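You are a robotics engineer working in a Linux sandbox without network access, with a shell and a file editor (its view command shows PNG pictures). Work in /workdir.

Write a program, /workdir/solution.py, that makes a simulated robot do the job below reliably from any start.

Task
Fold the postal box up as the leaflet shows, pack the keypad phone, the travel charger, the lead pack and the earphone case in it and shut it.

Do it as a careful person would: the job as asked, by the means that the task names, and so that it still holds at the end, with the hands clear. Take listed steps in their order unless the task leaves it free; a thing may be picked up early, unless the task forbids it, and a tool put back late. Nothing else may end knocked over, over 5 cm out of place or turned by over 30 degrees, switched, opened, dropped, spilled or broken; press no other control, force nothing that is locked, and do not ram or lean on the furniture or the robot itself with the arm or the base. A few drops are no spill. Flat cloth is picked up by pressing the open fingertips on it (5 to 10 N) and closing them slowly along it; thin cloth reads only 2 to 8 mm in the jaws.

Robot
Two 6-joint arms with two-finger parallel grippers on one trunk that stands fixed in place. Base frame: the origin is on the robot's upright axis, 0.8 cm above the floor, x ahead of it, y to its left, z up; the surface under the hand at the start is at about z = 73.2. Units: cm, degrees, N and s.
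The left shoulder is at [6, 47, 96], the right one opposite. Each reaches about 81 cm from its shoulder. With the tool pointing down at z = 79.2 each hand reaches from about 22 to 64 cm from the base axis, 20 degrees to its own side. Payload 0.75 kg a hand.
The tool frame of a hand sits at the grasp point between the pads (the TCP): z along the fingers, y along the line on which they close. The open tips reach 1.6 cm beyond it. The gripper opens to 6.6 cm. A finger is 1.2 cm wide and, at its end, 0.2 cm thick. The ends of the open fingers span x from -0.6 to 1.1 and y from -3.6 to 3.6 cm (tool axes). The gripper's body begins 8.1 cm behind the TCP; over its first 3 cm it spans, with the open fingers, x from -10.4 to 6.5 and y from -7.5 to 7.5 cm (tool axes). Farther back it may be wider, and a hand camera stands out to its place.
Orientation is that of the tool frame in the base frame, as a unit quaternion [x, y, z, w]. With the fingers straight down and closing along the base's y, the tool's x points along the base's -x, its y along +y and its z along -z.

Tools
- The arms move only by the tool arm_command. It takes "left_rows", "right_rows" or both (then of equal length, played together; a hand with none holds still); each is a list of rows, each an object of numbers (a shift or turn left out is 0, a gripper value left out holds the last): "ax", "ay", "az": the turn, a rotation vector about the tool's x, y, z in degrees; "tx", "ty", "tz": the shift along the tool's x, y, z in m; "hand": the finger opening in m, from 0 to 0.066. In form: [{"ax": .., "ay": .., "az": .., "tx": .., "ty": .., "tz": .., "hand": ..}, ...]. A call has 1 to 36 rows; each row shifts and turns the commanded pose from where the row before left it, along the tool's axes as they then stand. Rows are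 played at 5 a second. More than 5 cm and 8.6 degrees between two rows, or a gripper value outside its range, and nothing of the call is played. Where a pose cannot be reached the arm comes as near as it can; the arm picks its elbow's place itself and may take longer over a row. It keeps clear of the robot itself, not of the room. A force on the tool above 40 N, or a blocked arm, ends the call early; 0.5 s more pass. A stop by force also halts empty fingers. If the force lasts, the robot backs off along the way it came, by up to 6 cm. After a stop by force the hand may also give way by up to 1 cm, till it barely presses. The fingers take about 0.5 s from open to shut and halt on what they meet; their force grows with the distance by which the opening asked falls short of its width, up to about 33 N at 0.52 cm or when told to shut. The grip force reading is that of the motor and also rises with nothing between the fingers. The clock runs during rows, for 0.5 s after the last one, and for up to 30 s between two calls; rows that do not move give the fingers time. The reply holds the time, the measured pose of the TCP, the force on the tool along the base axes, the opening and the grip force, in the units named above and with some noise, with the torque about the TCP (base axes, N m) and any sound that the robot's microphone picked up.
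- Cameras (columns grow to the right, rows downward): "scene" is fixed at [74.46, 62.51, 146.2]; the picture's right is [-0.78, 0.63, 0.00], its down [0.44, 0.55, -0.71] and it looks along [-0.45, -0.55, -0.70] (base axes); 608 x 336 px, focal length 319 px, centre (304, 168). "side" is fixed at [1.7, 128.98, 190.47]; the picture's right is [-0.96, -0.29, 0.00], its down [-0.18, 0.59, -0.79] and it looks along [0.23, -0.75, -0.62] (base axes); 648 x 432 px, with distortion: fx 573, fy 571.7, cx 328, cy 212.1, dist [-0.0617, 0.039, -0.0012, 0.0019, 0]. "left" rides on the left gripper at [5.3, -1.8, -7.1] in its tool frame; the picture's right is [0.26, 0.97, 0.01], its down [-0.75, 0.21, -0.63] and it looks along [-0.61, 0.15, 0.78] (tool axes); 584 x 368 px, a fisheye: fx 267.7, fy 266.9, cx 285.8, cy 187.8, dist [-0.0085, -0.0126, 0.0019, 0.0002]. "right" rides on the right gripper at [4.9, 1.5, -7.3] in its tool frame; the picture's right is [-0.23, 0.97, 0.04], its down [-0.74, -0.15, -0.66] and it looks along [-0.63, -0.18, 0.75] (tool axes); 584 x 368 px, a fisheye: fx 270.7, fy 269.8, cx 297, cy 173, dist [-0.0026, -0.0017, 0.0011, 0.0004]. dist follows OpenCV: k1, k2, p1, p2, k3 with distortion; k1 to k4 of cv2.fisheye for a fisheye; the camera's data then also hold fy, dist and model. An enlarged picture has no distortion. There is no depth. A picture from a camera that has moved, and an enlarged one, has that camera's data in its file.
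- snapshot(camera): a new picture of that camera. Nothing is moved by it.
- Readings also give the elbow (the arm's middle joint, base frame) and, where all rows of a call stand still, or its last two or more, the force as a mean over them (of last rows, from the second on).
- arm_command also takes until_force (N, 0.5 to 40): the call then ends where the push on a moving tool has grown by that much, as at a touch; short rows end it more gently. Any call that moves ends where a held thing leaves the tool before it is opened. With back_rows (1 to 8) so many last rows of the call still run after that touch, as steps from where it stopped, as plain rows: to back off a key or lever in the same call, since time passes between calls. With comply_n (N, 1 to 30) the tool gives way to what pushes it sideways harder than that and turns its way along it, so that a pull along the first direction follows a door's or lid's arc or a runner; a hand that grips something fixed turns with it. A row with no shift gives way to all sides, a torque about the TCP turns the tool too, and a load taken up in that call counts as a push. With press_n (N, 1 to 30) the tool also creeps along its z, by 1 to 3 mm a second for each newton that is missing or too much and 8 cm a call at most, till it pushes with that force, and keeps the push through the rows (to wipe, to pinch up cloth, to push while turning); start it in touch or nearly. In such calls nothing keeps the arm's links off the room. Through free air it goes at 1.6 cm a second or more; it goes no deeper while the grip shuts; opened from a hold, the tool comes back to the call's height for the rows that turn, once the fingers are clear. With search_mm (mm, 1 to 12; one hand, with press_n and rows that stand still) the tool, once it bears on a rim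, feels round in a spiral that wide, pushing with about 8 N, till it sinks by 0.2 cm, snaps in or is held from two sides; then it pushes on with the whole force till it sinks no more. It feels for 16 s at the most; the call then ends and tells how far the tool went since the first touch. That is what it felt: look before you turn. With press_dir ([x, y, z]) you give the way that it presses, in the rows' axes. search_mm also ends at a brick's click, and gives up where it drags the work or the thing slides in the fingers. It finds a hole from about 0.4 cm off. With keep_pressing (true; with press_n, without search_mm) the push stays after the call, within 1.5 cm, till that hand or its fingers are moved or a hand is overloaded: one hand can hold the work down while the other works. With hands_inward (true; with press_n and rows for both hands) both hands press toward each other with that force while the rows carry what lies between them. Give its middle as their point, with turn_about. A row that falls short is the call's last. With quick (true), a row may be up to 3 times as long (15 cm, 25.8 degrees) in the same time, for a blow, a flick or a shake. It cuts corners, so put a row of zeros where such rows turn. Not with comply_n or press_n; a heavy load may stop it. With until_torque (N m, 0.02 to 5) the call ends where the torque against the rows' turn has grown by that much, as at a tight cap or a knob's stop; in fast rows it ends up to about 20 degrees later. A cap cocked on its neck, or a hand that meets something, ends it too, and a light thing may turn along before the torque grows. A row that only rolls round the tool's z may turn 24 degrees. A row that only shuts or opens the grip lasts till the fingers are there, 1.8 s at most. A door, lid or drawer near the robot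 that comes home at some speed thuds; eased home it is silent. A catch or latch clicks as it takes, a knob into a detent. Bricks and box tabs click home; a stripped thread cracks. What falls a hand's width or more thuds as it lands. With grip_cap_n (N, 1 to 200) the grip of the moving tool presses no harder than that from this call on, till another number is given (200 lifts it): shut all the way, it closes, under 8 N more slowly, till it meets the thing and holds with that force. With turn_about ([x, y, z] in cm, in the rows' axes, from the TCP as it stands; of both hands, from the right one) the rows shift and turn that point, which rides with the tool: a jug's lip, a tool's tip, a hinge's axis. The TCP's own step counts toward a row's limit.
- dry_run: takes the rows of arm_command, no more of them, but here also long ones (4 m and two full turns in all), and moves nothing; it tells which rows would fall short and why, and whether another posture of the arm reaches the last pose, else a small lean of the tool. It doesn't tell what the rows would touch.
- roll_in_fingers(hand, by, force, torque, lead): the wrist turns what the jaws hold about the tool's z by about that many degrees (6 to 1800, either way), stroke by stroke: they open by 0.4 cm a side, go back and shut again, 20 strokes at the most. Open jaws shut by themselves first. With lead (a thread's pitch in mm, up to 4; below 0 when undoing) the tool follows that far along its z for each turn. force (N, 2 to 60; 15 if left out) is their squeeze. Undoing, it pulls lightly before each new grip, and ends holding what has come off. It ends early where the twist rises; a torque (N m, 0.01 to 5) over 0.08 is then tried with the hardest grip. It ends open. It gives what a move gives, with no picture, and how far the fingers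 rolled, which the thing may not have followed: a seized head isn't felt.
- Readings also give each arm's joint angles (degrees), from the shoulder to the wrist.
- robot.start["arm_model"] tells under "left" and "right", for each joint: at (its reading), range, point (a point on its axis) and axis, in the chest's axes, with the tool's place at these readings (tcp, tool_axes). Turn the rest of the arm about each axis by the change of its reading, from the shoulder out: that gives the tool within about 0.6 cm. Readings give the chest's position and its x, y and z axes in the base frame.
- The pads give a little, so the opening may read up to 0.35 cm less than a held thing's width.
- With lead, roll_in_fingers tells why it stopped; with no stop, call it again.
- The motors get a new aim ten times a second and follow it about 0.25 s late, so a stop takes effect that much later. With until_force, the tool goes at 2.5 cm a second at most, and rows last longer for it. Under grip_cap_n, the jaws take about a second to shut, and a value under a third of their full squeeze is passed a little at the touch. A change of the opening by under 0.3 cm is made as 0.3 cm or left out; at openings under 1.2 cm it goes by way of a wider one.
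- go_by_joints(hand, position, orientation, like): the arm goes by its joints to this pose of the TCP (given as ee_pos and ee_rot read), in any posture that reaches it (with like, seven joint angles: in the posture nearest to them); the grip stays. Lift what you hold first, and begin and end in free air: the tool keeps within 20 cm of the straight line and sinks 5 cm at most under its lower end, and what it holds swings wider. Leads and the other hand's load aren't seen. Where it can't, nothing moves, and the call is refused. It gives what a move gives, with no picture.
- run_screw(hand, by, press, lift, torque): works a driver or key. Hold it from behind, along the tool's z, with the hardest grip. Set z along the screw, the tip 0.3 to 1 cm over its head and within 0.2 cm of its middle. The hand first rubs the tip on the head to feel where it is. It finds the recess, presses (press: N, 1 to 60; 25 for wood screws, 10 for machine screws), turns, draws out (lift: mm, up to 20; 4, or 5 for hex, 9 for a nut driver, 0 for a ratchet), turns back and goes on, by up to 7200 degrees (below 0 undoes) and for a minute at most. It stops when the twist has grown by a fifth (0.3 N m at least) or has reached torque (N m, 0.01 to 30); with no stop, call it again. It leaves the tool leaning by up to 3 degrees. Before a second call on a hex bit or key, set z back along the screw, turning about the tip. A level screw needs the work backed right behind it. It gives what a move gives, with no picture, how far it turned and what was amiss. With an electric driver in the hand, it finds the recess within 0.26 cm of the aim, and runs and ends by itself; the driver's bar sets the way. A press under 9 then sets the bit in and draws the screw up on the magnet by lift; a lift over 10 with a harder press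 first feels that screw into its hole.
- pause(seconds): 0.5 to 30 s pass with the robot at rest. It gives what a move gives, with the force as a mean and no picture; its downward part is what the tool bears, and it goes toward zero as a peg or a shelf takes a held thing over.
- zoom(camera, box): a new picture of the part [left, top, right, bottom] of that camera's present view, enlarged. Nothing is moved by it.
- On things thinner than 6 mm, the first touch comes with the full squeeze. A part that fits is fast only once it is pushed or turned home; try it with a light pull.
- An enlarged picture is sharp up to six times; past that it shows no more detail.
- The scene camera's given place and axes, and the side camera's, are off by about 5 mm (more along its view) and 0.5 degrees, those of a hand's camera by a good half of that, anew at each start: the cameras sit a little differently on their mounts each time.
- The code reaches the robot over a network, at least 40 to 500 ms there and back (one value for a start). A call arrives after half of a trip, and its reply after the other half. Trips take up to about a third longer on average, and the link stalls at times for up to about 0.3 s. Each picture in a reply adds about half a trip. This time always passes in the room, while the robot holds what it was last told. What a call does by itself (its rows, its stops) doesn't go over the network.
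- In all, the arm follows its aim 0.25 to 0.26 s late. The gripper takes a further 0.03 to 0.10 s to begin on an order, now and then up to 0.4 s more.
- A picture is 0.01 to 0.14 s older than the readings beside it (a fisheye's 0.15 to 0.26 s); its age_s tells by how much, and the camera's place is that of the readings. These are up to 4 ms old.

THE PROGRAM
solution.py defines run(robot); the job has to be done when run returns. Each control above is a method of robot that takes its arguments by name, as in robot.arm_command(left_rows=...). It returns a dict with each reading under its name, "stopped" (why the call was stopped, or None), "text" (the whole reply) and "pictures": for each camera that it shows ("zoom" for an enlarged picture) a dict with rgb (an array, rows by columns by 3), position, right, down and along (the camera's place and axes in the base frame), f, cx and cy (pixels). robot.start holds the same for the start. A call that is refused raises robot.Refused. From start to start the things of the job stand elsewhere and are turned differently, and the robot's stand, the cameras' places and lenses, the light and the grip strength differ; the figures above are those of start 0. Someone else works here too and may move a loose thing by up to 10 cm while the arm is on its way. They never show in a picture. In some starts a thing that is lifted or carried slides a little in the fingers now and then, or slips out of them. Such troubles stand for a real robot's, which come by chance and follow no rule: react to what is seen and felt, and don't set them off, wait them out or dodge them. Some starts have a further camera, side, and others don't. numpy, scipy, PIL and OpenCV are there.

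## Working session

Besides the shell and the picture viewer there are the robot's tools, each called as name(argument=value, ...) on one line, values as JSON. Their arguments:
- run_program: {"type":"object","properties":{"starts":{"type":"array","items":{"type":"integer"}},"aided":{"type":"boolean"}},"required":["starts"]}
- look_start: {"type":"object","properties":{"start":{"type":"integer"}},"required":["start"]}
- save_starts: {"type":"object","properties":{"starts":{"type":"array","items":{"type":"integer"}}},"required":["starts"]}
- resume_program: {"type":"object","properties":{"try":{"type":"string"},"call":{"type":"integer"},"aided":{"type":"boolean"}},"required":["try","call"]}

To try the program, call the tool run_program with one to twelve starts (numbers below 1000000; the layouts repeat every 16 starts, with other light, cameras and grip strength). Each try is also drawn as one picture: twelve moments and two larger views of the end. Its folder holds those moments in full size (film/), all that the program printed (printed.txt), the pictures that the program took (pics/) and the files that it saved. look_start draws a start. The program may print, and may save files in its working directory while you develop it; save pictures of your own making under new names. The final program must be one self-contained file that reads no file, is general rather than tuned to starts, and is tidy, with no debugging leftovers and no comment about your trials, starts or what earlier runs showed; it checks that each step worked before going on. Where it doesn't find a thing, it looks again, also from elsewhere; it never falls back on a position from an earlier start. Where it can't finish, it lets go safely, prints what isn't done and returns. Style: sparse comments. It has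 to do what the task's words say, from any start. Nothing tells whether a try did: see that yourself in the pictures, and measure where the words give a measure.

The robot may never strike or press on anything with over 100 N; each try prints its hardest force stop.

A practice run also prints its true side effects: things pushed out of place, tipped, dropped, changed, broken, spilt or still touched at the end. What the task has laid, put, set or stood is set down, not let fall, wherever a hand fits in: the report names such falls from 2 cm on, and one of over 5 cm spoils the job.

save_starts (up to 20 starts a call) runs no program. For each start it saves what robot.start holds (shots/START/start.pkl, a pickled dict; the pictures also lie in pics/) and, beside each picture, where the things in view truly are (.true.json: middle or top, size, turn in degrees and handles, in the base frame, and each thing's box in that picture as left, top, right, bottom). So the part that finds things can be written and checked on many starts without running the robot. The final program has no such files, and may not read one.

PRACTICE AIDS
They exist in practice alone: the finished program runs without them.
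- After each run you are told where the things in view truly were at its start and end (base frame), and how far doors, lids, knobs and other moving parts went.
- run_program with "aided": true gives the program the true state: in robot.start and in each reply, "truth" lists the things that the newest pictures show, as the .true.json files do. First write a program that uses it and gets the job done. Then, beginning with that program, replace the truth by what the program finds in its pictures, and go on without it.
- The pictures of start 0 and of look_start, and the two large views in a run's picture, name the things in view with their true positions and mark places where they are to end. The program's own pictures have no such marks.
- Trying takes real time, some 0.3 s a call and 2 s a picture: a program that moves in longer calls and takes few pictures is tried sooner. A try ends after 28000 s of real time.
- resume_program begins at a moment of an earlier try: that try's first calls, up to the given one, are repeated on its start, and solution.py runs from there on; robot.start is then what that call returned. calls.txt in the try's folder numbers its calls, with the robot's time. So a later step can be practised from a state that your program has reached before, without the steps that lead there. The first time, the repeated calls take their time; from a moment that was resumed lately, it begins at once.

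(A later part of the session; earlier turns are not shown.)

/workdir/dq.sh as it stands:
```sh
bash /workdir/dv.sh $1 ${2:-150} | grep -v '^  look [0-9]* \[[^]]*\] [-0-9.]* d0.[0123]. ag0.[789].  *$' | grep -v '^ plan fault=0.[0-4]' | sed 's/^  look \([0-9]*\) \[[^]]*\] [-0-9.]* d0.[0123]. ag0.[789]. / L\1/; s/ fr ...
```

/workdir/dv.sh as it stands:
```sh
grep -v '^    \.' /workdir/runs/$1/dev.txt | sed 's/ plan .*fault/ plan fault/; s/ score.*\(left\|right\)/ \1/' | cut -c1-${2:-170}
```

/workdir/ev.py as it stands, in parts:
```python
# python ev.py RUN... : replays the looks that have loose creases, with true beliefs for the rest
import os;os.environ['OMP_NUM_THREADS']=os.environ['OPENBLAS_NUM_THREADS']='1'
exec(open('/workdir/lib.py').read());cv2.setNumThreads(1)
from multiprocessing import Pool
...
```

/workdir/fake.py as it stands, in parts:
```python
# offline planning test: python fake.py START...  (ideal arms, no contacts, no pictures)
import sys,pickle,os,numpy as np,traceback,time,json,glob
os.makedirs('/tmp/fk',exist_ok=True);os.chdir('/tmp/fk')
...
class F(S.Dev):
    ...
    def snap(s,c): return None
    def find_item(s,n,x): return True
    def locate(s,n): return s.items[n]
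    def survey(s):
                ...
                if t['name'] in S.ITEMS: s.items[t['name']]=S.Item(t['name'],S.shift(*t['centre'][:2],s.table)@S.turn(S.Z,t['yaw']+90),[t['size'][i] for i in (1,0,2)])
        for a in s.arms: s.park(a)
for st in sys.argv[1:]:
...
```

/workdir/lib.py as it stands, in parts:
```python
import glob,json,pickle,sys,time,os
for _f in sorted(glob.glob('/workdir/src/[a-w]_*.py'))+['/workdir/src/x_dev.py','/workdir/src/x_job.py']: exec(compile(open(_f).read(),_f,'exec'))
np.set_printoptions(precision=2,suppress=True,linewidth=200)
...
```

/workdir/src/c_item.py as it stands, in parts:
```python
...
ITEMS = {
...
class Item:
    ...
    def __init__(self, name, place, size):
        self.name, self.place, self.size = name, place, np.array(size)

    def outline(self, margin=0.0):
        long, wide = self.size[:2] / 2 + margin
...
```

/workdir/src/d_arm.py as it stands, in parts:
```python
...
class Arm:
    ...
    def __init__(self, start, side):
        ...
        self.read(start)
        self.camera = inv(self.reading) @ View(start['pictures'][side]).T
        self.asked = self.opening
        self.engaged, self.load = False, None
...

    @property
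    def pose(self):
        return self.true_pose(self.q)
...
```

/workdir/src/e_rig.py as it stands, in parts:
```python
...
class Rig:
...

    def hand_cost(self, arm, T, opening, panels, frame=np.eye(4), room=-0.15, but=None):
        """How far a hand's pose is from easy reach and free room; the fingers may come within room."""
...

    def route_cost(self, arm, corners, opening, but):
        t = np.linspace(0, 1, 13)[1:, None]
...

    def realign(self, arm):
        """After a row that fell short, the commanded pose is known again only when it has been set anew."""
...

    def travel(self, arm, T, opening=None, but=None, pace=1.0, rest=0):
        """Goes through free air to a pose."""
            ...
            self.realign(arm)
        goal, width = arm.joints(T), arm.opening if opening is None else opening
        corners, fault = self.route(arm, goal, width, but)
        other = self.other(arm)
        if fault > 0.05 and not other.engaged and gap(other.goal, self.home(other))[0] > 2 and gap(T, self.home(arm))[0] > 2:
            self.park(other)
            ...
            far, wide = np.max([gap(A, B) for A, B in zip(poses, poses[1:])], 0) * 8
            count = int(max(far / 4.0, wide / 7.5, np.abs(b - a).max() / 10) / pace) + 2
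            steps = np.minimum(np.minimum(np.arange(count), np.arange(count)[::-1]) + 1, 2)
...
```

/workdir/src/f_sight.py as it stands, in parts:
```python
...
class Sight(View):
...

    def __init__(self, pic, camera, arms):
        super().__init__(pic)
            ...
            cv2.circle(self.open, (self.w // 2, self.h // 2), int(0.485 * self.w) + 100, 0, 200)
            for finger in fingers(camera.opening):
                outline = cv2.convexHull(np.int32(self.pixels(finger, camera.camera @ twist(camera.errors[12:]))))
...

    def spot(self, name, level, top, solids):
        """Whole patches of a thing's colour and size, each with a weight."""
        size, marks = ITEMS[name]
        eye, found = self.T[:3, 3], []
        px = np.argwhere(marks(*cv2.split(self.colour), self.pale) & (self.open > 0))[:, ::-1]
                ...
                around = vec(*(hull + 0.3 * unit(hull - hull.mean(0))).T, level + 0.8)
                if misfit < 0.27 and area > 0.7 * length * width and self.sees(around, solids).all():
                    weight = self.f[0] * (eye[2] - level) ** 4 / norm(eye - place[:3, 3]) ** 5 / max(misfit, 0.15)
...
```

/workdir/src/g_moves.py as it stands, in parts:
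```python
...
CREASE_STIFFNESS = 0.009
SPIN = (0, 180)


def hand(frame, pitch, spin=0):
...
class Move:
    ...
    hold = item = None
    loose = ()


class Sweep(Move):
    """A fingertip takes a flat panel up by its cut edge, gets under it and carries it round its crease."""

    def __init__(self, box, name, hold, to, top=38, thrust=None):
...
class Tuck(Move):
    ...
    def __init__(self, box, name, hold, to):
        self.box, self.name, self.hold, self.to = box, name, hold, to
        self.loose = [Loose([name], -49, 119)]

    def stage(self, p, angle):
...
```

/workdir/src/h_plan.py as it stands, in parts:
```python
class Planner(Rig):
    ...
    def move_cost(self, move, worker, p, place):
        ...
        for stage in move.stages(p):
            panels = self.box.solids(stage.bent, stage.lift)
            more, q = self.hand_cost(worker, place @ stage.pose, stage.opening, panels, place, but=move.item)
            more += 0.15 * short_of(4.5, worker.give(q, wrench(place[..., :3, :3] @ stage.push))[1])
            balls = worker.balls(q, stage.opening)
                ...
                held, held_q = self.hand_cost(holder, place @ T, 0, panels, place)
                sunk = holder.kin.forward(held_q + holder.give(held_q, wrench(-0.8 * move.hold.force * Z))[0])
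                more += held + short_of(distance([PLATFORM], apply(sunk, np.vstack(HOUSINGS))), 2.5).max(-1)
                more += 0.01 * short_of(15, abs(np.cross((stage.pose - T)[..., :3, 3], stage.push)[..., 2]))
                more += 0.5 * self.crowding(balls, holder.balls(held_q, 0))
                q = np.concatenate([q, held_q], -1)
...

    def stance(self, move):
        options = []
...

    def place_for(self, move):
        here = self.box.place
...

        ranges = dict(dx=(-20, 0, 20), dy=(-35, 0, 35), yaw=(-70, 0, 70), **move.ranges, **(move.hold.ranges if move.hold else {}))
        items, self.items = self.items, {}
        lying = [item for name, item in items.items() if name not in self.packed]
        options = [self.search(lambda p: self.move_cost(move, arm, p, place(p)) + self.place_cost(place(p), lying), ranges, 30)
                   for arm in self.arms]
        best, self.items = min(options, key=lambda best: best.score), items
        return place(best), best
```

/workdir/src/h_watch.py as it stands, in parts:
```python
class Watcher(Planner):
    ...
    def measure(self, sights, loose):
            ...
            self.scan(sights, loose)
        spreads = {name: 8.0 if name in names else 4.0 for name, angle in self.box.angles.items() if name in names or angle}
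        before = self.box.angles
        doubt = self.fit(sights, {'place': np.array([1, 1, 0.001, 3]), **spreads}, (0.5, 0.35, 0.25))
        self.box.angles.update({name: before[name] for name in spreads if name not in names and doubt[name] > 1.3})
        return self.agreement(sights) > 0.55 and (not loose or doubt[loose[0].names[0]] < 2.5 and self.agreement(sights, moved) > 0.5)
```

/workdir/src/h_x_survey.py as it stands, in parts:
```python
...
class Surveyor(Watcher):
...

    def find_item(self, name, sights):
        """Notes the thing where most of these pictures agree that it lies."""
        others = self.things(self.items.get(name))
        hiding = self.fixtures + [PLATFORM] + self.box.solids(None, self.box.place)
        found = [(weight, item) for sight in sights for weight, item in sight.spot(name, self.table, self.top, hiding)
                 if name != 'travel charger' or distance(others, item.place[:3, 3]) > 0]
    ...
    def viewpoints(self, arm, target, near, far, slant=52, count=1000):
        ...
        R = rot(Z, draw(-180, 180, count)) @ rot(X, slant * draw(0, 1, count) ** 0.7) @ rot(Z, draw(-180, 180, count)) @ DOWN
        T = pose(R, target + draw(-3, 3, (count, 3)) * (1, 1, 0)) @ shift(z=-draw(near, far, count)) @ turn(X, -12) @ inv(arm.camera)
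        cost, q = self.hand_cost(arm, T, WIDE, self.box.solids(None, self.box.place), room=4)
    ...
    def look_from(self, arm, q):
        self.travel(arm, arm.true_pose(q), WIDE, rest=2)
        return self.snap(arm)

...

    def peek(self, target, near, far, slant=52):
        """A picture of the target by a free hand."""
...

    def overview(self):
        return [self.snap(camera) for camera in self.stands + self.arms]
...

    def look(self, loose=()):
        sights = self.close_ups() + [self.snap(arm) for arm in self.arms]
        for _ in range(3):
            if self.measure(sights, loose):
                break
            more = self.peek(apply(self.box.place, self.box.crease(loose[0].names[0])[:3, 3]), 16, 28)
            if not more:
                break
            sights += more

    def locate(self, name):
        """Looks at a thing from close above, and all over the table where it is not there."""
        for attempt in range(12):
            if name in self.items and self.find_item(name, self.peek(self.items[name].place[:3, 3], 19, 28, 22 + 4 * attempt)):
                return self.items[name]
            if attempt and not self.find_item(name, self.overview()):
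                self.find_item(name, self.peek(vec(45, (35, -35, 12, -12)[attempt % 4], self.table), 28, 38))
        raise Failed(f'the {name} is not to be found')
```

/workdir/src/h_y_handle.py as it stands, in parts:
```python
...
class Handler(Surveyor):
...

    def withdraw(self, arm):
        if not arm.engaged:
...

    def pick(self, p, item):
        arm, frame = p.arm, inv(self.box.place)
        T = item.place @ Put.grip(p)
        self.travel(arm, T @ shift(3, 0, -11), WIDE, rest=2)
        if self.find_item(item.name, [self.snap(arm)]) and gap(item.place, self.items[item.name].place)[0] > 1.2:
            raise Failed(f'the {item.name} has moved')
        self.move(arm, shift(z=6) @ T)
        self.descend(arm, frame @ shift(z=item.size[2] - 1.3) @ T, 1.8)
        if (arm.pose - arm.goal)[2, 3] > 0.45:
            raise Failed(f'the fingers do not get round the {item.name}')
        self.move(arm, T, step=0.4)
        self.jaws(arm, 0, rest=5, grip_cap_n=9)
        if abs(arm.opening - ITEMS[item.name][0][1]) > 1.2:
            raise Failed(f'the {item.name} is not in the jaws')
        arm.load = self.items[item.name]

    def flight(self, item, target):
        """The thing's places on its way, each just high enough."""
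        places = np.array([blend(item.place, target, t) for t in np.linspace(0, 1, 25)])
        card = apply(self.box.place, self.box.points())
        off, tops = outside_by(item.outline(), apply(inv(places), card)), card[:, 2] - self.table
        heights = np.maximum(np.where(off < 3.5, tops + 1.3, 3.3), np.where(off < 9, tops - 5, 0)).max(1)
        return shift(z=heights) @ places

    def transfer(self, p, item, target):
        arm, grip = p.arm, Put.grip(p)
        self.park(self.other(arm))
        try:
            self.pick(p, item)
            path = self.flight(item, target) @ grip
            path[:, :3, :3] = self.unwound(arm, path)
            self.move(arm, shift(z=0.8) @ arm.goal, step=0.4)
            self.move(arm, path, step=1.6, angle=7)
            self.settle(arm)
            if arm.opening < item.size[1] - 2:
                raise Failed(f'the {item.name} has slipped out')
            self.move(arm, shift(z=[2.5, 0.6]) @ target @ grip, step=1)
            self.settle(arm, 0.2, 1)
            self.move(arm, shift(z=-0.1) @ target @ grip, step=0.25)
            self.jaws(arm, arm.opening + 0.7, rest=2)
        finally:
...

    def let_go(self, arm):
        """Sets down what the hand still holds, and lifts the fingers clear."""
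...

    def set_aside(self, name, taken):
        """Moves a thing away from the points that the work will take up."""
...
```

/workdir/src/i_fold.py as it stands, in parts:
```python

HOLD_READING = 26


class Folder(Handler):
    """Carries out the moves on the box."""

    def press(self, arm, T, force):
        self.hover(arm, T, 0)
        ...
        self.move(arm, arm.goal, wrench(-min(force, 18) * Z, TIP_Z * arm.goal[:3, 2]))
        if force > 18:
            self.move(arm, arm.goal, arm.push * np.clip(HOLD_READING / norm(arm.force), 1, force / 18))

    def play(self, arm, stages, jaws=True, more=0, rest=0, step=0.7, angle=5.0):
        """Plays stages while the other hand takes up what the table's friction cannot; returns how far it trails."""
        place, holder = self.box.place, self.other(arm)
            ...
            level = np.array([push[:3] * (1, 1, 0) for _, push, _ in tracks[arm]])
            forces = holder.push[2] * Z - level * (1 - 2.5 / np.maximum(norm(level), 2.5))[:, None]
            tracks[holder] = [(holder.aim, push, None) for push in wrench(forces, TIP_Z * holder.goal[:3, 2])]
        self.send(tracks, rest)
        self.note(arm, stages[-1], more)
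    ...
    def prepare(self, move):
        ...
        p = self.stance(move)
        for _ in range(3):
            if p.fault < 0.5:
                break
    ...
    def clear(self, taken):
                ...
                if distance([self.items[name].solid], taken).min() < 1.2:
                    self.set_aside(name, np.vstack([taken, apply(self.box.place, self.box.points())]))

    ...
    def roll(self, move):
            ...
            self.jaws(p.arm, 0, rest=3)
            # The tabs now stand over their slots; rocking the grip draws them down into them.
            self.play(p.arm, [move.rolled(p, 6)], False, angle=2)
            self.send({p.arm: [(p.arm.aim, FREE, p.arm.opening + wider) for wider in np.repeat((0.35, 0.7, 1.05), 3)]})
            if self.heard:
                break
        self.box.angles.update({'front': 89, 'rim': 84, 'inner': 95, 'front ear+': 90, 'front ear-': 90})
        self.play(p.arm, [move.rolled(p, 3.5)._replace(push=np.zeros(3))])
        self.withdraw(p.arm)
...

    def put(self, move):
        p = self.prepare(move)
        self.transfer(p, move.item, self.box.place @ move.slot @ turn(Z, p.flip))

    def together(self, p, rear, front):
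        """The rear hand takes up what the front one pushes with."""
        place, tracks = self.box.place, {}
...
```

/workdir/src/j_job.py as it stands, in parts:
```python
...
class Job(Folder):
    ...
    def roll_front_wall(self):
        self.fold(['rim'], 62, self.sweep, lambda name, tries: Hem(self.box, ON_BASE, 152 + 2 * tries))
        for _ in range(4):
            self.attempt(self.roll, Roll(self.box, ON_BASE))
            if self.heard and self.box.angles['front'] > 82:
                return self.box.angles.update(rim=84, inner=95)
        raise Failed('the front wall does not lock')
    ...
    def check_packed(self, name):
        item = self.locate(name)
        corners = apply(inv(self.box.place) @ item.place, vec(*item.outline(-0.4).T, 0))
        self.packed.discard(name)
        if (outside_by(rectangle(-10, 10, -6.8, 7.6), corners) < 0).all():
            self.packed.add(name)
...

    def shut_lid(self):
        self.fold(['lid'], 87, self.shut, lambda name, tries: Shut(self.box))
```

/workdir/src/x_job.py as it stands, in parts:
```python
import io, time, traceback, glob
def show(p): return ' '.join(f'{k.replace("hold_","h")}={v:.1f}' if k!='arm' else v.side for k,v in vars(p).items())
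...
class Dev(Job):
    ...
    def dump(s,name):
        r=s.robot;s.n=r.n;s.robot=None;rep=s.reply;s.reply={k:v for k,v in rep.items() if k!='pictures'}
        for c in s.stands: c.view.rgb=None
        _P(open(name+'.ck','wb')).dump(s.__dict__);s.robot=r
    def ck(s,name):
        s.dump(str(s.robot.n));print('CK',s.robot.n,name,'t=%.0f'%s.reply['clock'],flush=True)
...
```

View /tmp/o.png

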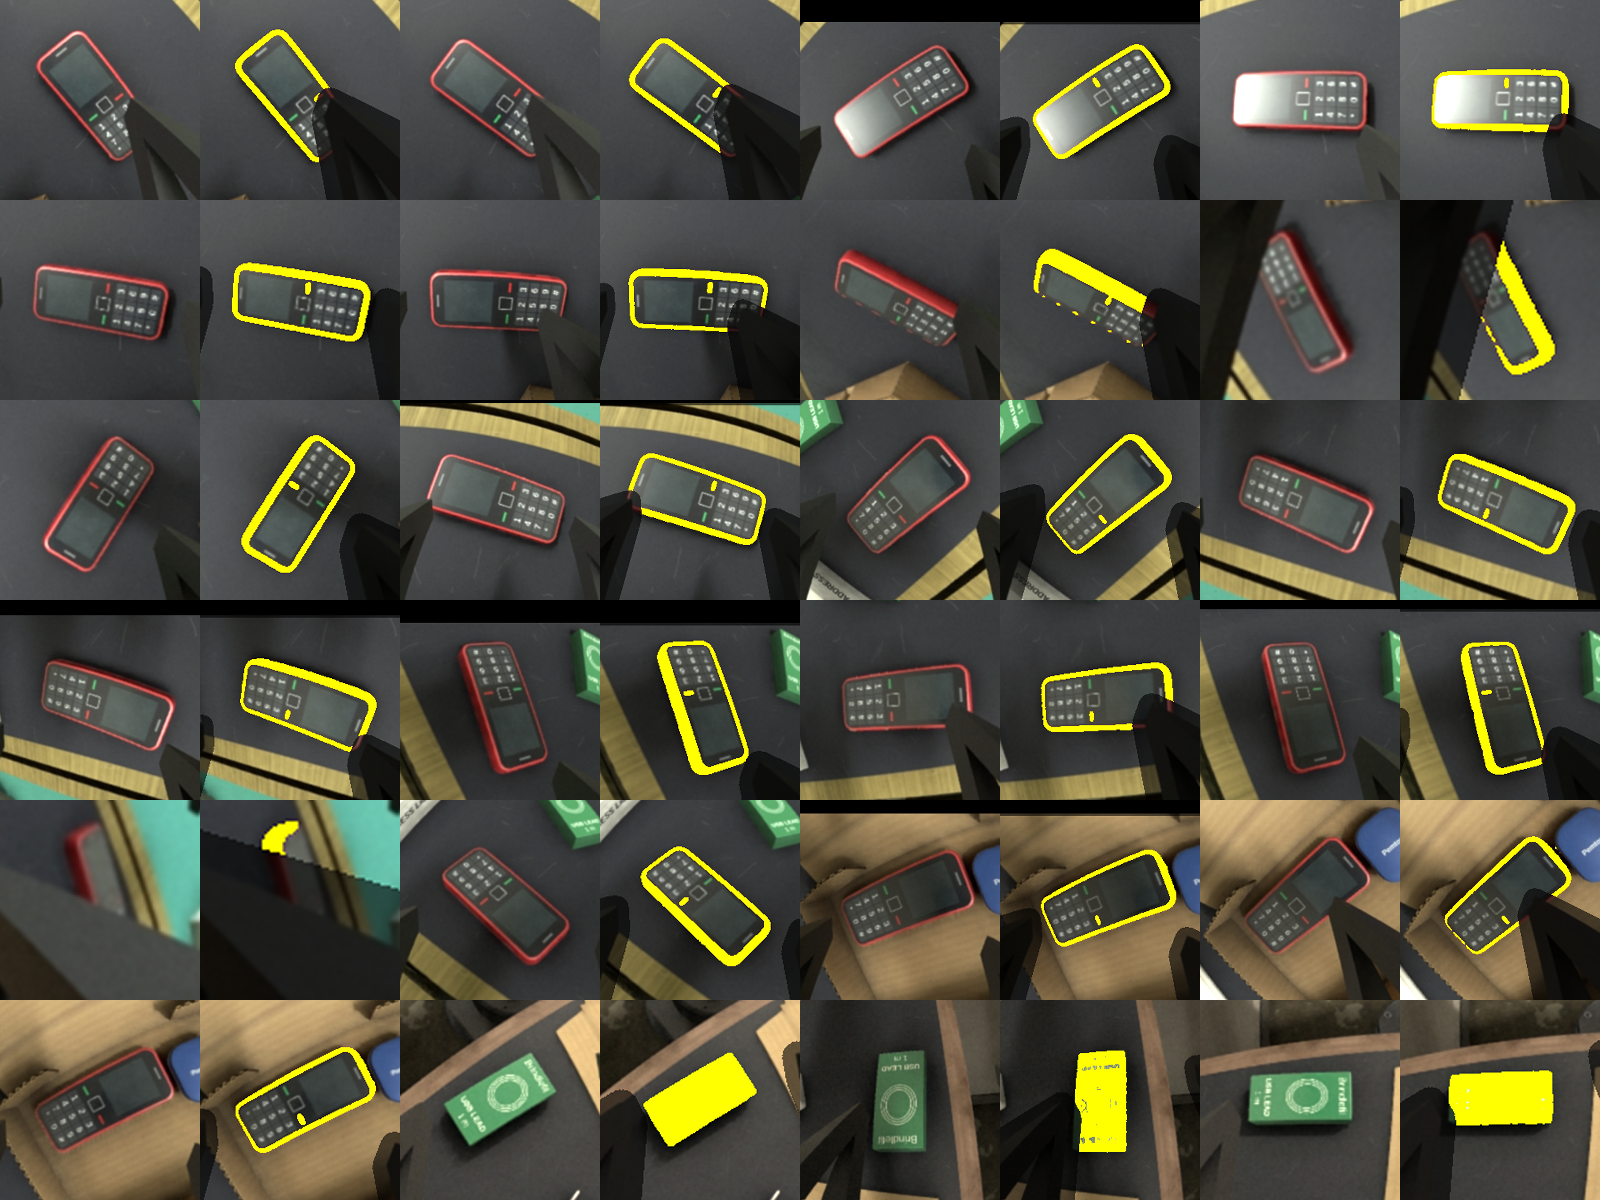

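```bash
cd /workdir; python - <<'E'
from ed import *
# viewpoints by visibility
sub('d_arm.py',"        self.camera = inv(self.reading) @ View(start['pictures'][side]).T\n","        self.picture = start['pictures'][side]\n        self.camera = inv(self.reading) @ View(self.picture).T\n")
sub('f_sight.py',"def __init__(self, pic, camera, arms):","def __init__(self, pic, camera, arms, opening=None):")
sub('f_sight.py',"fingers(camera.opening)","fingers(opening or camera.opening)")
sub('h_x_survey.py',"turn(X, -12)","turn(X, draw(-24, -8, count))")
between('h_x_survey.py',"    def peek(","    def overview",'''    def peek(self, pts, near, far, slant=52):
        """A picture by a free hand, from where the fewest of these points are hidden."""
        def hidden(option):
            arm, q = option
            sights[arm].T = arm.camera_pose(q)
            return 0.001 * np.abs(q - arm.aim).max() - sights[arm].sees(pts, hiding).mean()

        sights, hiding = {arm: Sight(arm.picture, arm, self.arms, WIDE) for arm in self.arms if not arm.engaged}, self.scenery()
        options = [(arm, q) for arm in sights for q in self.viewpoints(arm, pts.mean(0), near, far, slant)[:15]]
        return [self.look_from(*min(options, key=hidden))] if options else []

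''')
sub('h_x_survey.py',"""        hiding = self.fixtures + [PLATFORM] + self.box.solids(None, self.box.place)
""","")
sub('h_x_survey.py',"def find_item(self, name, sights):","def find_item(self, name, sights, on_edge=False):")
sub('h_x_survey.py',"sight.spot(name, self.table, self.top, hiding)","sight.spot(name, on_edge, self.table, self.top, self.scenery())")
sub('f_sight.py',"def spot(self, name, level,","def spot(self, name, on_edge, level,")
sub('f_sight.py',"""        size, marks = ITEMS[name]
""","""        size, marks = np.take(ITEMS[name][0], (0, 2, 1) if on_edge else (0, 1, 2)), ITEMS[name][1]
""")
sub('f_sight.py',"misfit < 0.27 and area > 0.7 * length * width and self.sees(around, solids).all():","misfit < 0.27 + 0.2 * on_edge and area > 0.7 * length * width and self.sees(around, solids).mean() > 0.87:")
sub('h_x_survey.py',"""        self.travel(arm, arm.true_pose(q), WIDE, rest=2)
""","""        with suppress(Failed):
            self.travel(arm, arm.true_pose(q), WIDE, rest=2)
""")
between('h_x_survey.py',"    def look(self",None,'''    def look(self, loose=()):
        sights = self.close_ups() + [self.snap(arm) for arm in self.arms]
        wanted = EDGES.panel == list(PANELS).index(loose[0].names[0] if loose else 'front')
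        for _ in range(3):
            if self.measure(sights, loose):
                return
            frames = (self.box.place @ stacked(self.box.panels()))[EDGES.panel[wanted]]
            sights += self.peek(carried(frames, EDGES.point[wanted]), 18, 30) or self.overview()
        if self.agreement(sights) < 0.4:
            raise Failed('the box does not look as it should')

    def locate(self, name):
        """Looks at a thing from close above, and all over the table where it is not there."""
        def found(sights):
            return self.find_item(name, sights) or attempt > 2 and self.find_item(name, sights, True)

        for attempt in range(10):
            if name in self.items and found(self.peek(self.items[name].corners(1), 20, 29, 20 + 4 * attempt)):
                return self.items[name]
            if attempt == 1:
                for arm in self.arms:
                    self.park(arm)
            if not found(self.overview()) and attempt:
                found(self.peek(block((35, 55), np.add((-8, 8), (35, -35, 12, -12)[attempt % 4]), [self.table]), 28, 38))
        raise Failed(f'the {name} is not to be found')
''')
sub('c_item.py',"    @property\n","""    def corners(self, margin):
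        return apply(self.place, vec(*self.outline(margin).T, self.size[2]))

    @property
""")
sub('j_job.py',"apply(inv(self.box.place) @ item.place, vec(*item.outline(-0.4).T, 0))","apply(inv(self.box.place), item.corners(-0.4))")
sub('j_job.py',"rectangle(-10, 10, -6.8, 7.6)","rectangle(-10.6, 10.6, -7.5, 8)")
sub('x_job.py',"        for c in s.stands: c.view.rgb=None\n        _P(open(name+'.ck','wb')).dump(s.__dict__);s.robot=r\n","""        for c in s.stands: c.view.rgb=None
        for a in s.arms: a.picture=dict(a.picture,rgb=a.picture['rgb'].shape)
        _P(open(name+'.ck','wb')).dump(s.__dict__);s.robot=r;s.fill()
    def fill(s):
        for a in s.arms: a.picture['rgb']=np.zeros(a.picture['rgb'],np.uint8)
""")
sub('x_job.py',"robot.n=s.n\n","""robot.n=s.n
        for a in s.arms:
            if not hasattr(a,'picture'): a.picture=dict(json.load(open('/workdir/runs/073_'+f[4:].split('/')[0]+'/pics/000_%s.json'%a.side)),rgb=(368,584,3))
        s.fill()
""")
sub('x_job.py',"import io, time,","import json, time,")
# no random walk
sub('h_watch.py',"if name not in names and doubt[name] > 1.3}","if name not in names}")
sub('h_watch.py',"8.0 if name in names else 4.0","8.0 if name in names else 3.0")
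sub('g_moves.py',"        self.loose = [Loose([name], -49, 119)]\n","        wall = PANELS[name][0]\n        self.loose = [Loose([name], -49, 119), Loose([wall], box.angles[wall], box.angles[wall])]\n")
# routes
sub('e_rig.py',"    def hand_cost(","""    def scenery(self):
        return self.fixtures + [PLATFORM] + self.box.solids(None, self.box.place)

    def hand_cost(""")
between('e_rig.py',"    def route_cost(","    def realign(",'''    def route_cost(self, arm, corners, opening):
        """The hand trails and cuts corners, so it needs more room the farther it is from the route's ends."""
        t = np.linspace(0, 1, 11)[:, None]
        q = np.concatenate([a[..., None, :] * (1 - t) + b[..., None, :] * t for a, b in zip(corners, corners[1:])], -2)
        T, other = arm.true_pose(q), self.other(arm)
        away = np.minimum(*(norm((T - T[..., [end], :, :])[..., :3, 3]) for end in (0, -1)))
        pts = apply(T, np.vstack([finger[::3] for finger in fingers(opening)] + HOUSINGS))
        room = np.minimum(distance(self.scenery() + self.things() + self.walls, pts), pts[..., 2] - self.table).min(-1)
        crowding = self.crowding(arm.balls(q, opening), other.balls(other.aim, other.opening))
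        return (short_of(room, np.minimum(1.2 + 0.3 * away, 4.5)) ** 2 / 4 + crowding).sum(-1)

    def route(self, arm, goal, opening):
        """The corners of a way in joint angles, and how far it is from free."""
        way, fault = [goal], self.route_cost(arm, np.linspace(arm.aim, goal, 4), opening)
        for _ in range(3):
            if fault < 0.05:
                break
            T = arm.true_pose(arm.aim + np.sort(self.random.uniform(0, 1, (2, 30, 1)), 0) * (goal - arm.aim))
            aside = self.random.uniform((-12, -12, 0), (6, 12, 20), (30, 3)) * self.random.uniform(0.4, 1, (2, 30, 1))
            corners = np.array(np.broadcast_arrays(arm.aim, *arm.joints(pose(p=aside) @ T), goal))
            faults = self.route_cost(arm, corners, opening) + 100 * arm.awkward(corners[1:3]).sum(0)
            best = np.argmin(faults + 0.002 * norm(np.diff(corners, axis=0)).sum(0))
            if faults[best] < 0.9 * fault:
                way, fault = list(corners[1:, best]), faults[best]
        return way, fault

''')
sub('e_rig.py',"opening=None, but=None, pace=1.0, rest=0):","opening=None, rest=0):")
sub('e_rig.py',"""width = arm.joints(T), arm.opening if opening is None else opening
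        corners, fault = self.route(arm, goal, width, but)
        other = self.other(arm)
        if fault > 0.05 and""","""width, other = arm.joints(T), arm.opening if opening is None else opening, self.other(arm)
        corners, fault = self.route(arm, goal, width)
        if fault > 0.3 and""")
sub('e_rig.py',"self.route(arm, goal, width, but)","self.route(arm, goal, width)")
sub('e_rig.py',"np.abs(b - a).max() / 10) / pace) + 2","np.abs(b - a).max() / 10)) + 2")
# holder keeps its weight on
between('i_fold.py',"        if force > 18:","    def play(","""        if force > 18:
            most = min(26 / norm(arm.force), 4.9 / arm.give(arm.aim, arm.push)[1], force / 18)
            self.move(arm, arm.goal, arm.push * max(most, 0.9))

""")
sub('i_fold.py',"HOLD_READING = 26\n\n\n","")
between('i_fold.py',"            forces = holder.push[2]","        self.send(tracks, rest)","""            shares = np.linspace(1, 0, 11)[:, None, None] * (1 - 2.5 / np.maximum(norm(level), 2.5))[:, None]
            pushes = wrench(holder.push[2] * Z - shares * level, TIP_Z * holder.goal[:3, 2]).swapaxes(0, 1)
            tracks[holder] = [(holder.aim, row[short_of(holder.MOST_GIVE, holder.give(holder.aim, row)[1]).argmin()], None)
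                              for row in pushes]
""")
sub('h_plan.py',"""                more += 0.5 * self.crowding""","""                load = wrench(-0.7 * move.hold.force * Z - 0.4 * place[..., :3, :3] @ stage.push.T.clip(-99, 99)) if False else 0
                more += 0.5 * self.crowding""")
sub('h_plan.py',"""                load = wrench(-0.7 * move.hold.force * Z - 0.4 * place[..., :3, :3] @ stage.push.T.clip(-99, 99)) if False else 0
""","""                more += 0.05 * short_of(5.5, holder.give(held_q, wrench(-0.7 * move.hold.force * Z - 0.4 * push * (1, 1, 0)))[1])
""")
sub('h_plan.py',"""            panels = self.box.solids(stage.bent, stage.lift)
""","""            panels, push = self.box.solids(stage.bent, stage.lift), place[..., :3, :3] @ stage.push
""")
sub('h_plan.py',"wrench(place[..., :3, :3] @ stage.push))","wrench(push))")
sub('h_plan.py',"""                sunk = holder""","""                if last is None:
                    held += self.hand_cost(holder, place @ T @ shift(z=-7), 0, panels, place, 1)[0]
                sunk = holder""")
# roll
sub('i_fold.py',"""        for _ in range(3):
            self.play(p.arm, [move.rolled(p, t) for t in np.linspace(4, 5, 6)])""","""        holder = self.other(p.arm)
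        self.move(holder, holder.goal, 0.3 * holder.push)
        for _ in range(3):
            self.play(p.arm, [move.rolled(p, t) for t in np.linspace(4, 5, 6)])""")
sub('i_fold.py',"""            self.play(p.arm, [move.rolled(p, 6)], False, angle=2)
""","""            if not self.heard:
                self.play(p.arm, [move.rolled(p, 6)], False, angle=2)
""")
sub('i_fold.py',"""            # The tabs now stand over their slots; rocking the grip draws them down into them.
            if not self.heard:
""","""            if not self.heard:
                # The tabs stand over their slots; rocking the grip draws them down.
""")
sub('i_fold.py',"        self.box.angles.update({'front': 89, 'rim': 84, 'inner': 95, 'front ear+': 90, 'front ear-': 90})\n","        self.box.angles.update(LOCKED)\n")
sub('j_job.py',"self.box.angles.update(rim=84, inner=95)","self.box.angles.update(LOCKED)")
sub('g_moves.py',"SPIN = (0, 180)\n","SPIN = (0, 180)\nLOCKED = {'front': 89.5, 'rim': 84, 'inner': 95, 'front ear+': 90, 'front ear-': 90, 'side+': 89, 'side-': 89}\n")
# transfer
between('h_y_handle.py',"    def pick(","    def let_go(",'''    def pick(self, p, item):
        arm = p.arm
        T = item.place @ Put.grip(p)
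        self.travel(arm, T @ shift(3, 0, -11), WIDE, rest=2)
        if not self.find_item(item.name, [self.snap(arm)], item.on_edge) or gap(item.place, self.items[item.name].place)[0] > 1.2:
            raise Failed(f'the {item.name} has moved')
        self.move(arm, shift(z=6) @ T)
        self.descend(arm, inv(self.box.place) @ shift(z=item.size[2] - 1.3) @ T, 1.8)
        if (arm.pose - arm.goal)[2, 3] > 0.55:
            raise Failed(f'the fingers do not get round the {item.name}')
        self.move(arm, T, step=0.4)
        self.jaws(arm, 0, rest=5, grip_cap_n=9)
        if abs(arm.opening - item.size[1]) > 1.3:
            raise Failed(f'the {item.name} is not in the jaws')
        arm.load = self.items[item.name] = item

    def flight(self, arm, target, grip):
        """The hand's poses on the lowest easy way of its load, bowed round what stands high and turning either way."""
        item, t = arm.load, np.linspace(0, 1, 25)
        straight = np.array([blend(item.place, target, share) for share in t])
        card, panels = apply(self.box.place, self.box.points()), self.box.solids(None, self.box.place)

        def way(bow, extra):
            places = shift(bow * sin(180 * t)) @ straight @ turn(Z, extra * t)
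            off, tops = outside_by(item.outline(), apply(inv(places), card)), card[:, 2] - self.table
            heights = np.maximum(np.where(off < 3.5, tops + 1.3, 3.3), np.where(off < 9, tops - 5, 0)).max(1)
            poses = shift(z=heights) @ places @ grip
            cost, q = self.hand_cost(arm, poses, WIDE, panels, room=1, but=item)
            cost += short_of(-outside_by(self.top, places[:, :3, 3]), 4) + 0.05 * heights
            return cost.max() + 0.003 * np.abs(np.diff(q, axis=0)).sum(), poses

        return min((way(*option) for option in product((0, -5, -10, -16, 5, 10), (0, 360, -360))), key=lambda entry: entry[0])[1]

    def fly(self, arm, target, grip):
        self.move(arm, self.flight(arm, target, grip), step=1.6, angle=7)
        self.settle(arm)
        arm.load.place = target
        if arm.opening < 1:
            raise Failed(f'the {arm.load.name} has slipped out')

    def transfer(self, p, item, target, boxed=False):
        """Takes a thing to a target; one in the box goes with the box if that is moved meanwhile."""
        arm, grip, slot = p.arm, Put.grip(p), inv(self.box.place) @ target
        self.park(self.other(arm))
        try:
            self.pick(p, item)
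            self.move(arm, shift(z=0.8) @ arm.goal, step=0.4)
            self.fly(arm, target, grip)
            if boxed:
                self.look()
                target = self.box.place @ slot
                if gap(item.place, target)[0] > 0.5:
                    self.fly(arm, target, grip)
            self.move(arm, shift(z=[2.5, 0.6]) @ target @ grip, step=1)
            self.settle(arm, 0.2, 1)
            self.move(arm, shift(z=-0.1) @ target @ grip, step=0.25)
            self.jaws(arm, arm.opening + 0.7, rest=2)
        finally:
            if arm.load:
                spot = arm.pose @ inv(grip)
                item.place = shift(*spot[:2, 3], self.table) @ turn(Z, heading(spot))
            self.let_go(arm)

''')
sub('c_item.py',"np.array(size)\n","np.array(size)\n        self.on_edge = size[2] > 3\n")
sub('i_fold.py',"move.slot @ turn(Z, p.flip))","move.slot @ turn(Z, p.flip), True)")
sub('x_job.py',"def transfer(s,p,item,target):","def transfer(s,p,item,target,*a):")
sub('x_job.py',"super().transfer(p,item,target)","super().transfer(p,item,target,*a)")
sub('j_job.py',"""    def shut_lid(self):
""","""    def shut_lid(self):
        self.look(Shut(self.box).loose)
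""")
E
cat runs/073_start28/pics/000_left.json | cut -c1-400
cat > /tmp/m.py <<'E'
def main(robot): Dev(robot).go()
E
bash mk.sh /tmp/m.py; cat fsum.py; sed -i 's/def find_item(s,n,x): return True/def find_item(s,n,*x): return True/; s/        for a in s.arms: s.park(a)/        s.walls=[S.prism(np.array([s.top[0]-d*0-n*99,s.top[0]-n*99-d*50,s.top[0]+n*99-d*50,s.top[0]+n*99]),0,300)] if 0 else [];[s.park(a) for a in s.arms]/' fake.py; (timeout 560 python fake.py 6 > /tmp/f6.txt &  timeout 560 python fake.py 12 > /tmp/f12.txt; wait); grep -v '^    \.' /tmp/f6.txt | sed 's/ plan .*fault/ plan fault/; s/ along=.*fault/ f/' | cut -c1-110 | tr '\n' '|'; tail -1 /tmp/f12.txt
```

```text
{"position": [28.08, 10.75, 106.77], "right": [-0.1826, 0.9784, 0.0964], "down": [0.7915, 0.0881, 0.6048], "along": [0.5833, 0.1868, -0.7905], "f": 279.6, "cx": 304.9, "cy": 191.0, "fy": 278.7, "dist": [-0.0097, -0.0012, 0.0023, 0.0008], "model": "fisheye", "age_s": 0.223}
import re,sys
cur='';out=[]
for l in (l for f in sys.argv[1:] for l in open(f)):
    if l.startswith('====='): n=dict(place=0,transfer=0);out=[]
    elif l.startswith('CK'): cur=' '.join(l.split()[2:-1])
    elif l.startswith(' place'): n['place']+=1
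    elif l.startswith(' plan') or l.startswith(' transfer'):
        n['transfer']+=l.startswith(' tr');f=float(re.search(r'fault=([\d.]+)',l)[1])
        if f>=.5 and not(l.startswith(' tr') and cur.startswith('Put')): out.append(f'{cur}{"(aside)" if l.startswith(" tr") else ""}:{f}')
    elif 'LIMIT' in l: out.append(cur+l.strip()[-52:])
    elif l.startswith('END'): print(l.strip(),n,out)
    elif not l.startswith('DONE'): out.append(l.strip()[:80])
===== 6|DONE survey 2 t=0 |CK 2 Sweep side+ 171 t=0| plan fault=0.1 score=0.6 right|CK 28 Sweep side- 171 t=0| place [42.6  4.8] -170.0 -> [37.5  8.4] -151.0 fault 0.1| plan fault=0.1 score=0.3 left|DONE raise_sides 63 t=0 side+=97 side-=97|CK 63 Tuck front ear- 169 t=0| plan fault=0.0 score=0.1 left|CK 78 Tuck back ear+ 169 t=0| plan fault=0.0 score=0.1 right|CK 93 Tuck front ear+ 169 t=0| place [37.5  8.4] -151.0 -> [46.9  2. ] -177.0 fault 0.1| transfer 93 earphone case [ 38.7 -36. ] -> [ 56.4 -45.4] dx=17.7 dy=-9.4 yaw=-1.5 f=0.0 score=0.1 right| plan fault=0.0 score=0.2 left|CK 129 Tuck back ear- 169 t=0| place [46.9  2. ] -177.0 -> [45.4  2. ] 177.0 fault 0.0| plan fault=0.0 score=0.1 right|DONE turn_in_ears 152 t=0 side+=97 front ear+=98 back ear+=98 side-=97 front ear-=98 back ear-=98|CK 152 Hem front 85 t=0| place [45.4  2. ] 177.0 -> [44.1 -9.5] -138.0 fault 0.7| transfer 152 lead pack [ 46.4 -41.3] -> [ 44.7 -46.5] dx=-1.7 dy=-5.2 yaw=-0.2 f=0.0 score=0.0 right| plan fault=0.4 score=0.6 left|CK 196 Hem front 154 t=0| plan fault=0.0 score=0.1 left|CK 215 Roll front 89 t=0| place [44.1 -9.5] -138.0 -> [40.9  2.4] -157.0 fault 0.2| plan fault=0.1 score=0.3 left|DONE roll_front_wall 253 t=0 front=90 rim=84 inner=95 side+=89 front ear+=90 back ear+=98 side-=89 front ear-=|CK 253 Sweep wing+ 172 t=0| place [40.9  2.4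] -157.0 -> [47.1 15.2] 166.0 fault 0.0| plan fault=0.0 score=0.2 left|CK 286 Sweep wing- 172 t=0| plan fault=0.2 score=0.6 right|CK 312 Sweep flap 122 t=0| plan fault=0.0 score=0.2 right|DONE fold_lid_edges 335 t=0 front=90 rim=84 inner=95 flap=64 side+=89 front ear+=90 back ear+=98 wing+=97 side|CK 335 Lid back 120 t=0| plan fault=0.0 score=0.3 right|DONE raise_back_wall 358 t=0 front=90 rim=84 inner=95 back=45 lid=9 flap=64 side+=89 front ear+=90 back ear+=9|CK 358 Put earphone case  t=0| place [47.1 15.2] 166.0 -> [44.4  6.4] 173.0 fault 0.0| plan fault=0.0 score=0.0 right| transfer 365 earphone case [ 56.4 -45.4] -> [38.2  3.4] f=0.0 score=0.0 right|CK 379 Put keypad phone  t=0| plan fault=0.0 score=0.0 left| transfer 379 keypad phone [28.9 32. ] -> [47.2  1.8] f=0.0 score=0.0 left|CK 393 Put lead pack  t=0| place [44.4  6.4] 173.0 -> [41.1 -6.2] -176.0 fault 0.0| plan fault=0.0 score=0.0 right| transfer 400 lead pack [ 44.7 -46.5] -> [45.5 -2.8] f=0.0 score=0.0 right|CK 414 Put travel charger  t=0| plan fault=0.0 score=0.0 left| transfer 414 travel charger [50.  32.9] -> [35.7 -3.3] f=0.0 score=0.0 left|DONE pack 428 t=0 front=90 rim=84 inner=95 back=45 lid=9 flap=64 side+=89 front ear+=90 back ear+=98 wing+=97 |CK 428 Shut back 172 t=0| plan fault=0.0 score=0.0 right|DONE shut_lid 461 t=0 front=90 rim=84 inner=95 back=89 lid=92 flap=88 side+=89 front ear+=90 back ear+=98 wing|END 6 shut_lid cpu 497 calls 461 rows 4067|END 12 shut_lid cpu 526 calls 497 rows 4235
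```

```bash
cd /workdir; python - <<'E'
s=open('fake.py').read()
i=s.index("        s.walls=[S.prism");j=s.index('\n',i)
s=s[:i]+"""        r=Fake(s.robot.st);K=S.Job(r);V=[S.Sight(r.start['pictures'][c.side],c,K.arms) for c in K.stands+K.arms];K.find_blank(V);K.find_leaflet(V);K.find_top(V);s.top,s.walls=K.top,K.walls
        for a in s.arms: s.park(a)"""+s[j:]
s=s.replace("import sys,pickle,os,numpy","import os;os.environ['OMP_NUM_THREADS']=os.environ['OPENBLAS_NUM_THREADS']='1'\nimport sys,pickle,os,numpy")
open('fake.py','w').write(s)
E
(timeout 570 python -m cProfile -o /tmp/prof fake.py 6 > /tmp/f6.txt &  timeout 570 python fake.py 7 > /tmp/f7.txt; wait); python fsum.py /tmp/f6.txt /tmp/f7.txt /tmp/f12.txt; python -c "
import pstats;pstats.Stats('/tmp/prof').sort_stats('cumtime').print_stats(32)" | tail -36 | cut -c1-130 | sed 's/\/workdir\///' | awk '{print $1,$2,$4,$6}'
```

```text
END 6 shut_lid cpu 138 calls 458 rows 4064 {'place': 10, 'transfer': 5} ['Hem front 85:0.6', 'Sweep wing+ 172:0.5', "Shut back 172ttempt', 'withdraw', 'move'] 3.0 [0. 0. 0. 0. 0. 4.]"]
END 7 pack cpu 120 calls 470 rows 3986 {'place': 18, 'transfer': 7} ['Hem front 85:0.5', "Roll front 89t', 'roll', 'lift', 'play'] 31.0 [0. 0. 0. 0. 0. 0.]", 'trying again: the hands find no room', 'trying again: the hands find no room', 'trying again: the hands find no room', 'trying again: the hands find no room', 'trying again: the hands find no room', 'trying again: the hands find no room', 'Traceback (most recent call last):', 'File "/workdir/fake.py", line 41, in <module>', 'try: J.go()', '~~~~^^', 'File "/workdir/solution.py", line 2019, in go', "getattr(s,s.step)();print('DONE',s.step,s.robot.n,'t=%.0f'%s.reply['clock'],' '.", '~~~~~~~~~~~~~~~~~^^', 'File "/workdir/solution.py", line 1930, in pack',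 "raise Failed('not in the box: ' + ', '.join(set(ITEMS) - self.packed))", 'solution.Failed: not in the box: travel charger']
END 12 shut_lid cpu 526 calls 497 rows 4235 {'place': 11, 'transfer': 7} ['Hem front 85:0.9', 'Sweep wing- 172:0.5']
   
ncalls tottime cumtime filename:lineno(function)
379/1 0.003 139.500 {built-in
1 0.000 139.500 fake.py:1(<module>)
1 0.001 138.137 solution.py:2017(go)
169 0.205 129.385 solution.py:644(search)
4159 0.131 128.950 solution.py:650(rated)
3748 1.097 125.988 solution.py:1134(move_cost)
8 0.000 118.966 solution.py:1871(fold)
18 0.000 112.056 solution.py:1987(attempt)
18 0.000 112.055 solution.py:1862(attempt)
18 0.000 106.444 solution.py:1989(prepare)
18 0.001 106.443 solution.py:1675(prepare)
13 0.000 102.237 solution.py:1776(begin)
68 0.001 101.748 solution.py:1169(stance)
3128 0.017 101.190 solution.py:1172(<lambda>)
8 0.000 70.659 solution.py:1783(sweep)
20766/19621 0.007 53.437 {built-in
30010 3.348 49.323 solution.py:625(hand_cost)
1 0.000 37.705 solution.py:1891(roll_front_wall)
1 0.000 35.966 solution.py:1887(turn_in_ears)
9 0.000 29.269 solution.py:1702(carry)
37 0.000 27.857 solution.py:1709(<genexpr>)
10 0.000 26.742 solution.py:1991(place_for)
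10 0.000 26.739 solution.py:1178(place_for)
620 0.006 26.627 solution.py:1187(<lambda>)
13 0.000 24.166 solution.py:1878(<lambda>)
165037 13.559 23.891 solution.py:112(distance)
1 0.000 23.702 solution.py:1899(fold_lid_edges)
79333 0.090 21.638 solution.py:360(panels)
79493 4.022 21.591 solution.py:301(panel_poses)
4 0.000 21.349 solution.py:1809(tuck)
2045619 15.896 20.710 solution.py:28(rot)
120895 8.488 20.701 solution.py:223(chain)
   
   
```

```bash
cd /workdir; python - <<'E'
from ed import *
s=open('src/i_fold.py').read();i=s.index("    def press(");j=s.index("    def play(");press=s[i:j]
open('src/i_fold.py','w').write(s[:i]+s[j:])
sub('h_y_handle.py',"    def withdraw(",press+"    def withdraw(")
between('h_plan.py',"    def stance(","    def place_for",'''    def by_either(self, cost_of, ranges, rounds=22):
        options = [SimpleNamespace(**vars(self.search(lambda p: cost_of(arm, p), ranges, rounds)), arm=arm) for arm in self.arms]
        return min(options, key=lambda best: best.score)

    def stance(self, move):
        return self.by_either(lambda arm, p: self.move_cost(move, arm, p, self.box.place), move.choices)

''')
between('h_plan.py',"        ranges = dict(dx=(-20",None,'''        items, self.items = self.items, {}
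        lying = [item for name, item in items.items() if name not in self.packed]
        best = self.by_either(lambda arm, p: self.move_cost(move, arm, p, place(p)) + self.place_cost(place(p), lying),
                              dict(dx=(-20, 0, 20), dy=(-35, 0, 35), yaw=(-70, 0, 70), **move.choices), 30)
        self.items = items
        return place(best), best
''')
sub('g_moves.py',"    loose = ()\n","""    loose = ()

    @property
    def choices(self):
        return {**self.ranges, **(self.hold.ranges if self.hold else {})}
""")
between('h_y_handle.py',"    def set_aside(",None,'''    def in_reach(self, item):
        return self.by_either(lambda arm, p: self.hand_cost(arm, item.place @ Put.grip(p), WIDE, [], but=item)[0], Put.ranges).fault < 0.7

    def set_aside(self, name, taken):
        """Moves a thing away from the points that the work will take up; one that cannot be grasped slides under the fingertips."""
        item, card = self.locate(name), apply(self.box.place, self.box.points())
        radius, others, grasped = item.size[0] / 2, self.things(item) + self.fixtures, self.in_reach(item)

        def place(p, share=1.0):
            return shift(share * p.dx, share * p.dy) @ item.place @ turn(Z, grasped * p.yaw)

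        def touch(p):
            return Put.grip(p) if grasped else hand(shift(z=item.size[2]) @ turn(Z, p.way) @ turn(X, p.lean), p.slant)

        def free(T, pts):
            middle = T[:, :3, 3]
            return np.min([norm(middle[:, None, :2] - pts[:, :2]).min(1) - 2, distance(others, middle), -outside_by(self.top, middle)], 0)

        def cost(arm, p):
            hands = [(item.place @ touch(p), WIDE * grasped), (place(p) @ touch(p), 0), (place(p) @ Put.grip(p), WIDE)]
            total = sum(self.hand_cost(arm, T, opening, self.box.solids(), self.box.place, but=item)[0] for T, opening in hands)
            total += 0.2 * short_of(59, norm((place(p)[:, :3, 3] - arm.kin.shoulder)[:, :2]))
            total += 0 if grasped else sum(short_of(free(place(p, share), card), radius - 1) for share in (0.3, 0.65))
            return total + short_of(free(place(p), np.vstack([card, *taken])), radius + 3)

        ranges = dict(yaw=(-90, 0, 90), **Put.ranges, **({} if grasped else dict(way=(-270, 0, 270), lean=(-40, 0, 40), slant=(-62, 0, 62))))
        p = self.by_either(cost, dict(dx=(-30, 0, 30), dy=(-40, 0, 40), **ranges), 35)
        if p.fault > 3:
            return False
        if grasped:
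            self.transfer(p, item, place(p))
        else:
            self.press(p.arm, inv(self.box.place) @ item.place @ touch(p), 4)
            self.move(p.arm, place(p) @ touch(p), step=0.8)
            self.withdraw(p.arm)
            item.place = place(p)
        return True
''')
sub('i_fold.py',"self.set_aside(name, np.vstack([taken, apply(self.box.place, self.box.points())]))","self.set_aside(name, [taken])")
sub('i_fold.py',"""    def put(self, move):
""","""    def put(self, move):
        if not self.in_reach(move.item):
            if not self.set_aside(move.item.name, []):
                self.carry(shift(-4, -10 * np.sign(move.item.place[1, 3])) @ self.box.place)
            return
""")
sub('j_job.py',"            for _ in range(3):\n                if not self.check","            for _ in range(4):\n                if not self.check")
E
bash mk.sh /tmp/m.py; (timeout 570 python fake.py 7 0 1 2 > /tmp/f6.txt &  timeout 570 python fake.py 3 4 5 8 > /tmp/f7.txt; wait); python fsum.py /tmp/f6.txt /tmp/f7.txt; grep -A3 'Put travel' /tmp/f6.txt | head -8 | cut -c1-150
```

```text
END 7 shut_lid cpu 97 calls 480 rows 4155 {'place': 9, 'transfer': 6} []
END 0 shut_lid cpu 103 calls 478 rows 3946 {'place': 9, 'transfer': 6} []
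END 1 shut_lid cpu 73 calls 404 rows 3536 {'place': 5, 'transfer': 4} ['Hem front 85:0.8']
END 2 shut_lid cpu 97 calls 441 rows 3800 {'place': 7, 'transfer': 5} ['Tuck front ear- 169:0.5', 'Hem front 85:0.5']
END 3 shut_lid cpu 97 calls 491 rows 4229 {'place': 8, 'transfer': 8} ['Hem front 85:0.5', "Shut back 172ttempt', 'withdraw', 'move'] 3.0 [0. 0. 0. 0. 0. 2.]"]
END 4 shut_lid cpu 90 calls 494 rows 4203 {'place': 8, 'transfer': 9} ['Sweep side+ 171:0.7', 'Hem front 85:0.5']
END 5 shut_lid cpu 99 calls 478 rows 4117 {'place': 10, 'transfer': 6} ['Hem front 85:0.8']
END 8 shut_lid cpu 101 calls 432 rows 3815 {'place': 10, 'transfer': 4} ['Sweep side- 171:0.7', 'Hem front 85:0.9', 'Sweep wing- 172:0.5']
CK 433 Put travel charger  t=0
 plan along=-0.0 pitch=-0.0 spin=0.0 flip=180.0 fault=0.0 score=0.0 left
 transfer 433 travel charger [59.  23.1] -> [35.7 -0.2] along=-0.0 pitch=-0.0 spin=0.0 flip=180.0 fault=0.0 score=0.0 left
DONE pack 447 t=0 front=90 rim=84 inner=95 back=45 lid=9 flap=64 side+=89 front ear+=90 back ear+=98 wing+=97 side-=89 front ear-=90 back ear-=98 wing
--
CK 424 Put travel charger  t=0
 place [43.  -5.2] 13.0 -> [39.4  5.7] 11.0 fault 0.0
 plan along=0.0 pitch=2.5 spin=0.0 flip=180.0 fault=0.0 score=0.0 left
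```

run_program(starts=[103,96,100,101,98,106], aided=true)

```text
start 103: the simulator could not run this start; take another

start 96: the simulator could not run this start; take another

start 100: the simulator could not run this start; take another

start 101: the simulator could not run this start; take another

start 98: the simulator could not run this start; take another

start 106: the simulator could not run this start; take another
```

```bash
cd /workdir; ls runs | tail -8; df -h /workdir /tmp | tail -2; du -sh runs; for d in runs/080*; do ls $d | wc -l; tail -2 $d/dev.txt | cut -c1-150; done 2>&1 | head -30
```

```text
075_start18
075_start22
075_start28
076_start22
076_start28
077_start22
078_start28
079_start28
/dev/vda        252G  3.9G   78G   5% /
/dev/vda        252G  3.9G   78G   5% /
2.3G	runs
ls: cannot access 'runs/080*': No such file or directory
0
tail: cannot open 'runs/080*/dev.txt' for reading: No such file or directory
```

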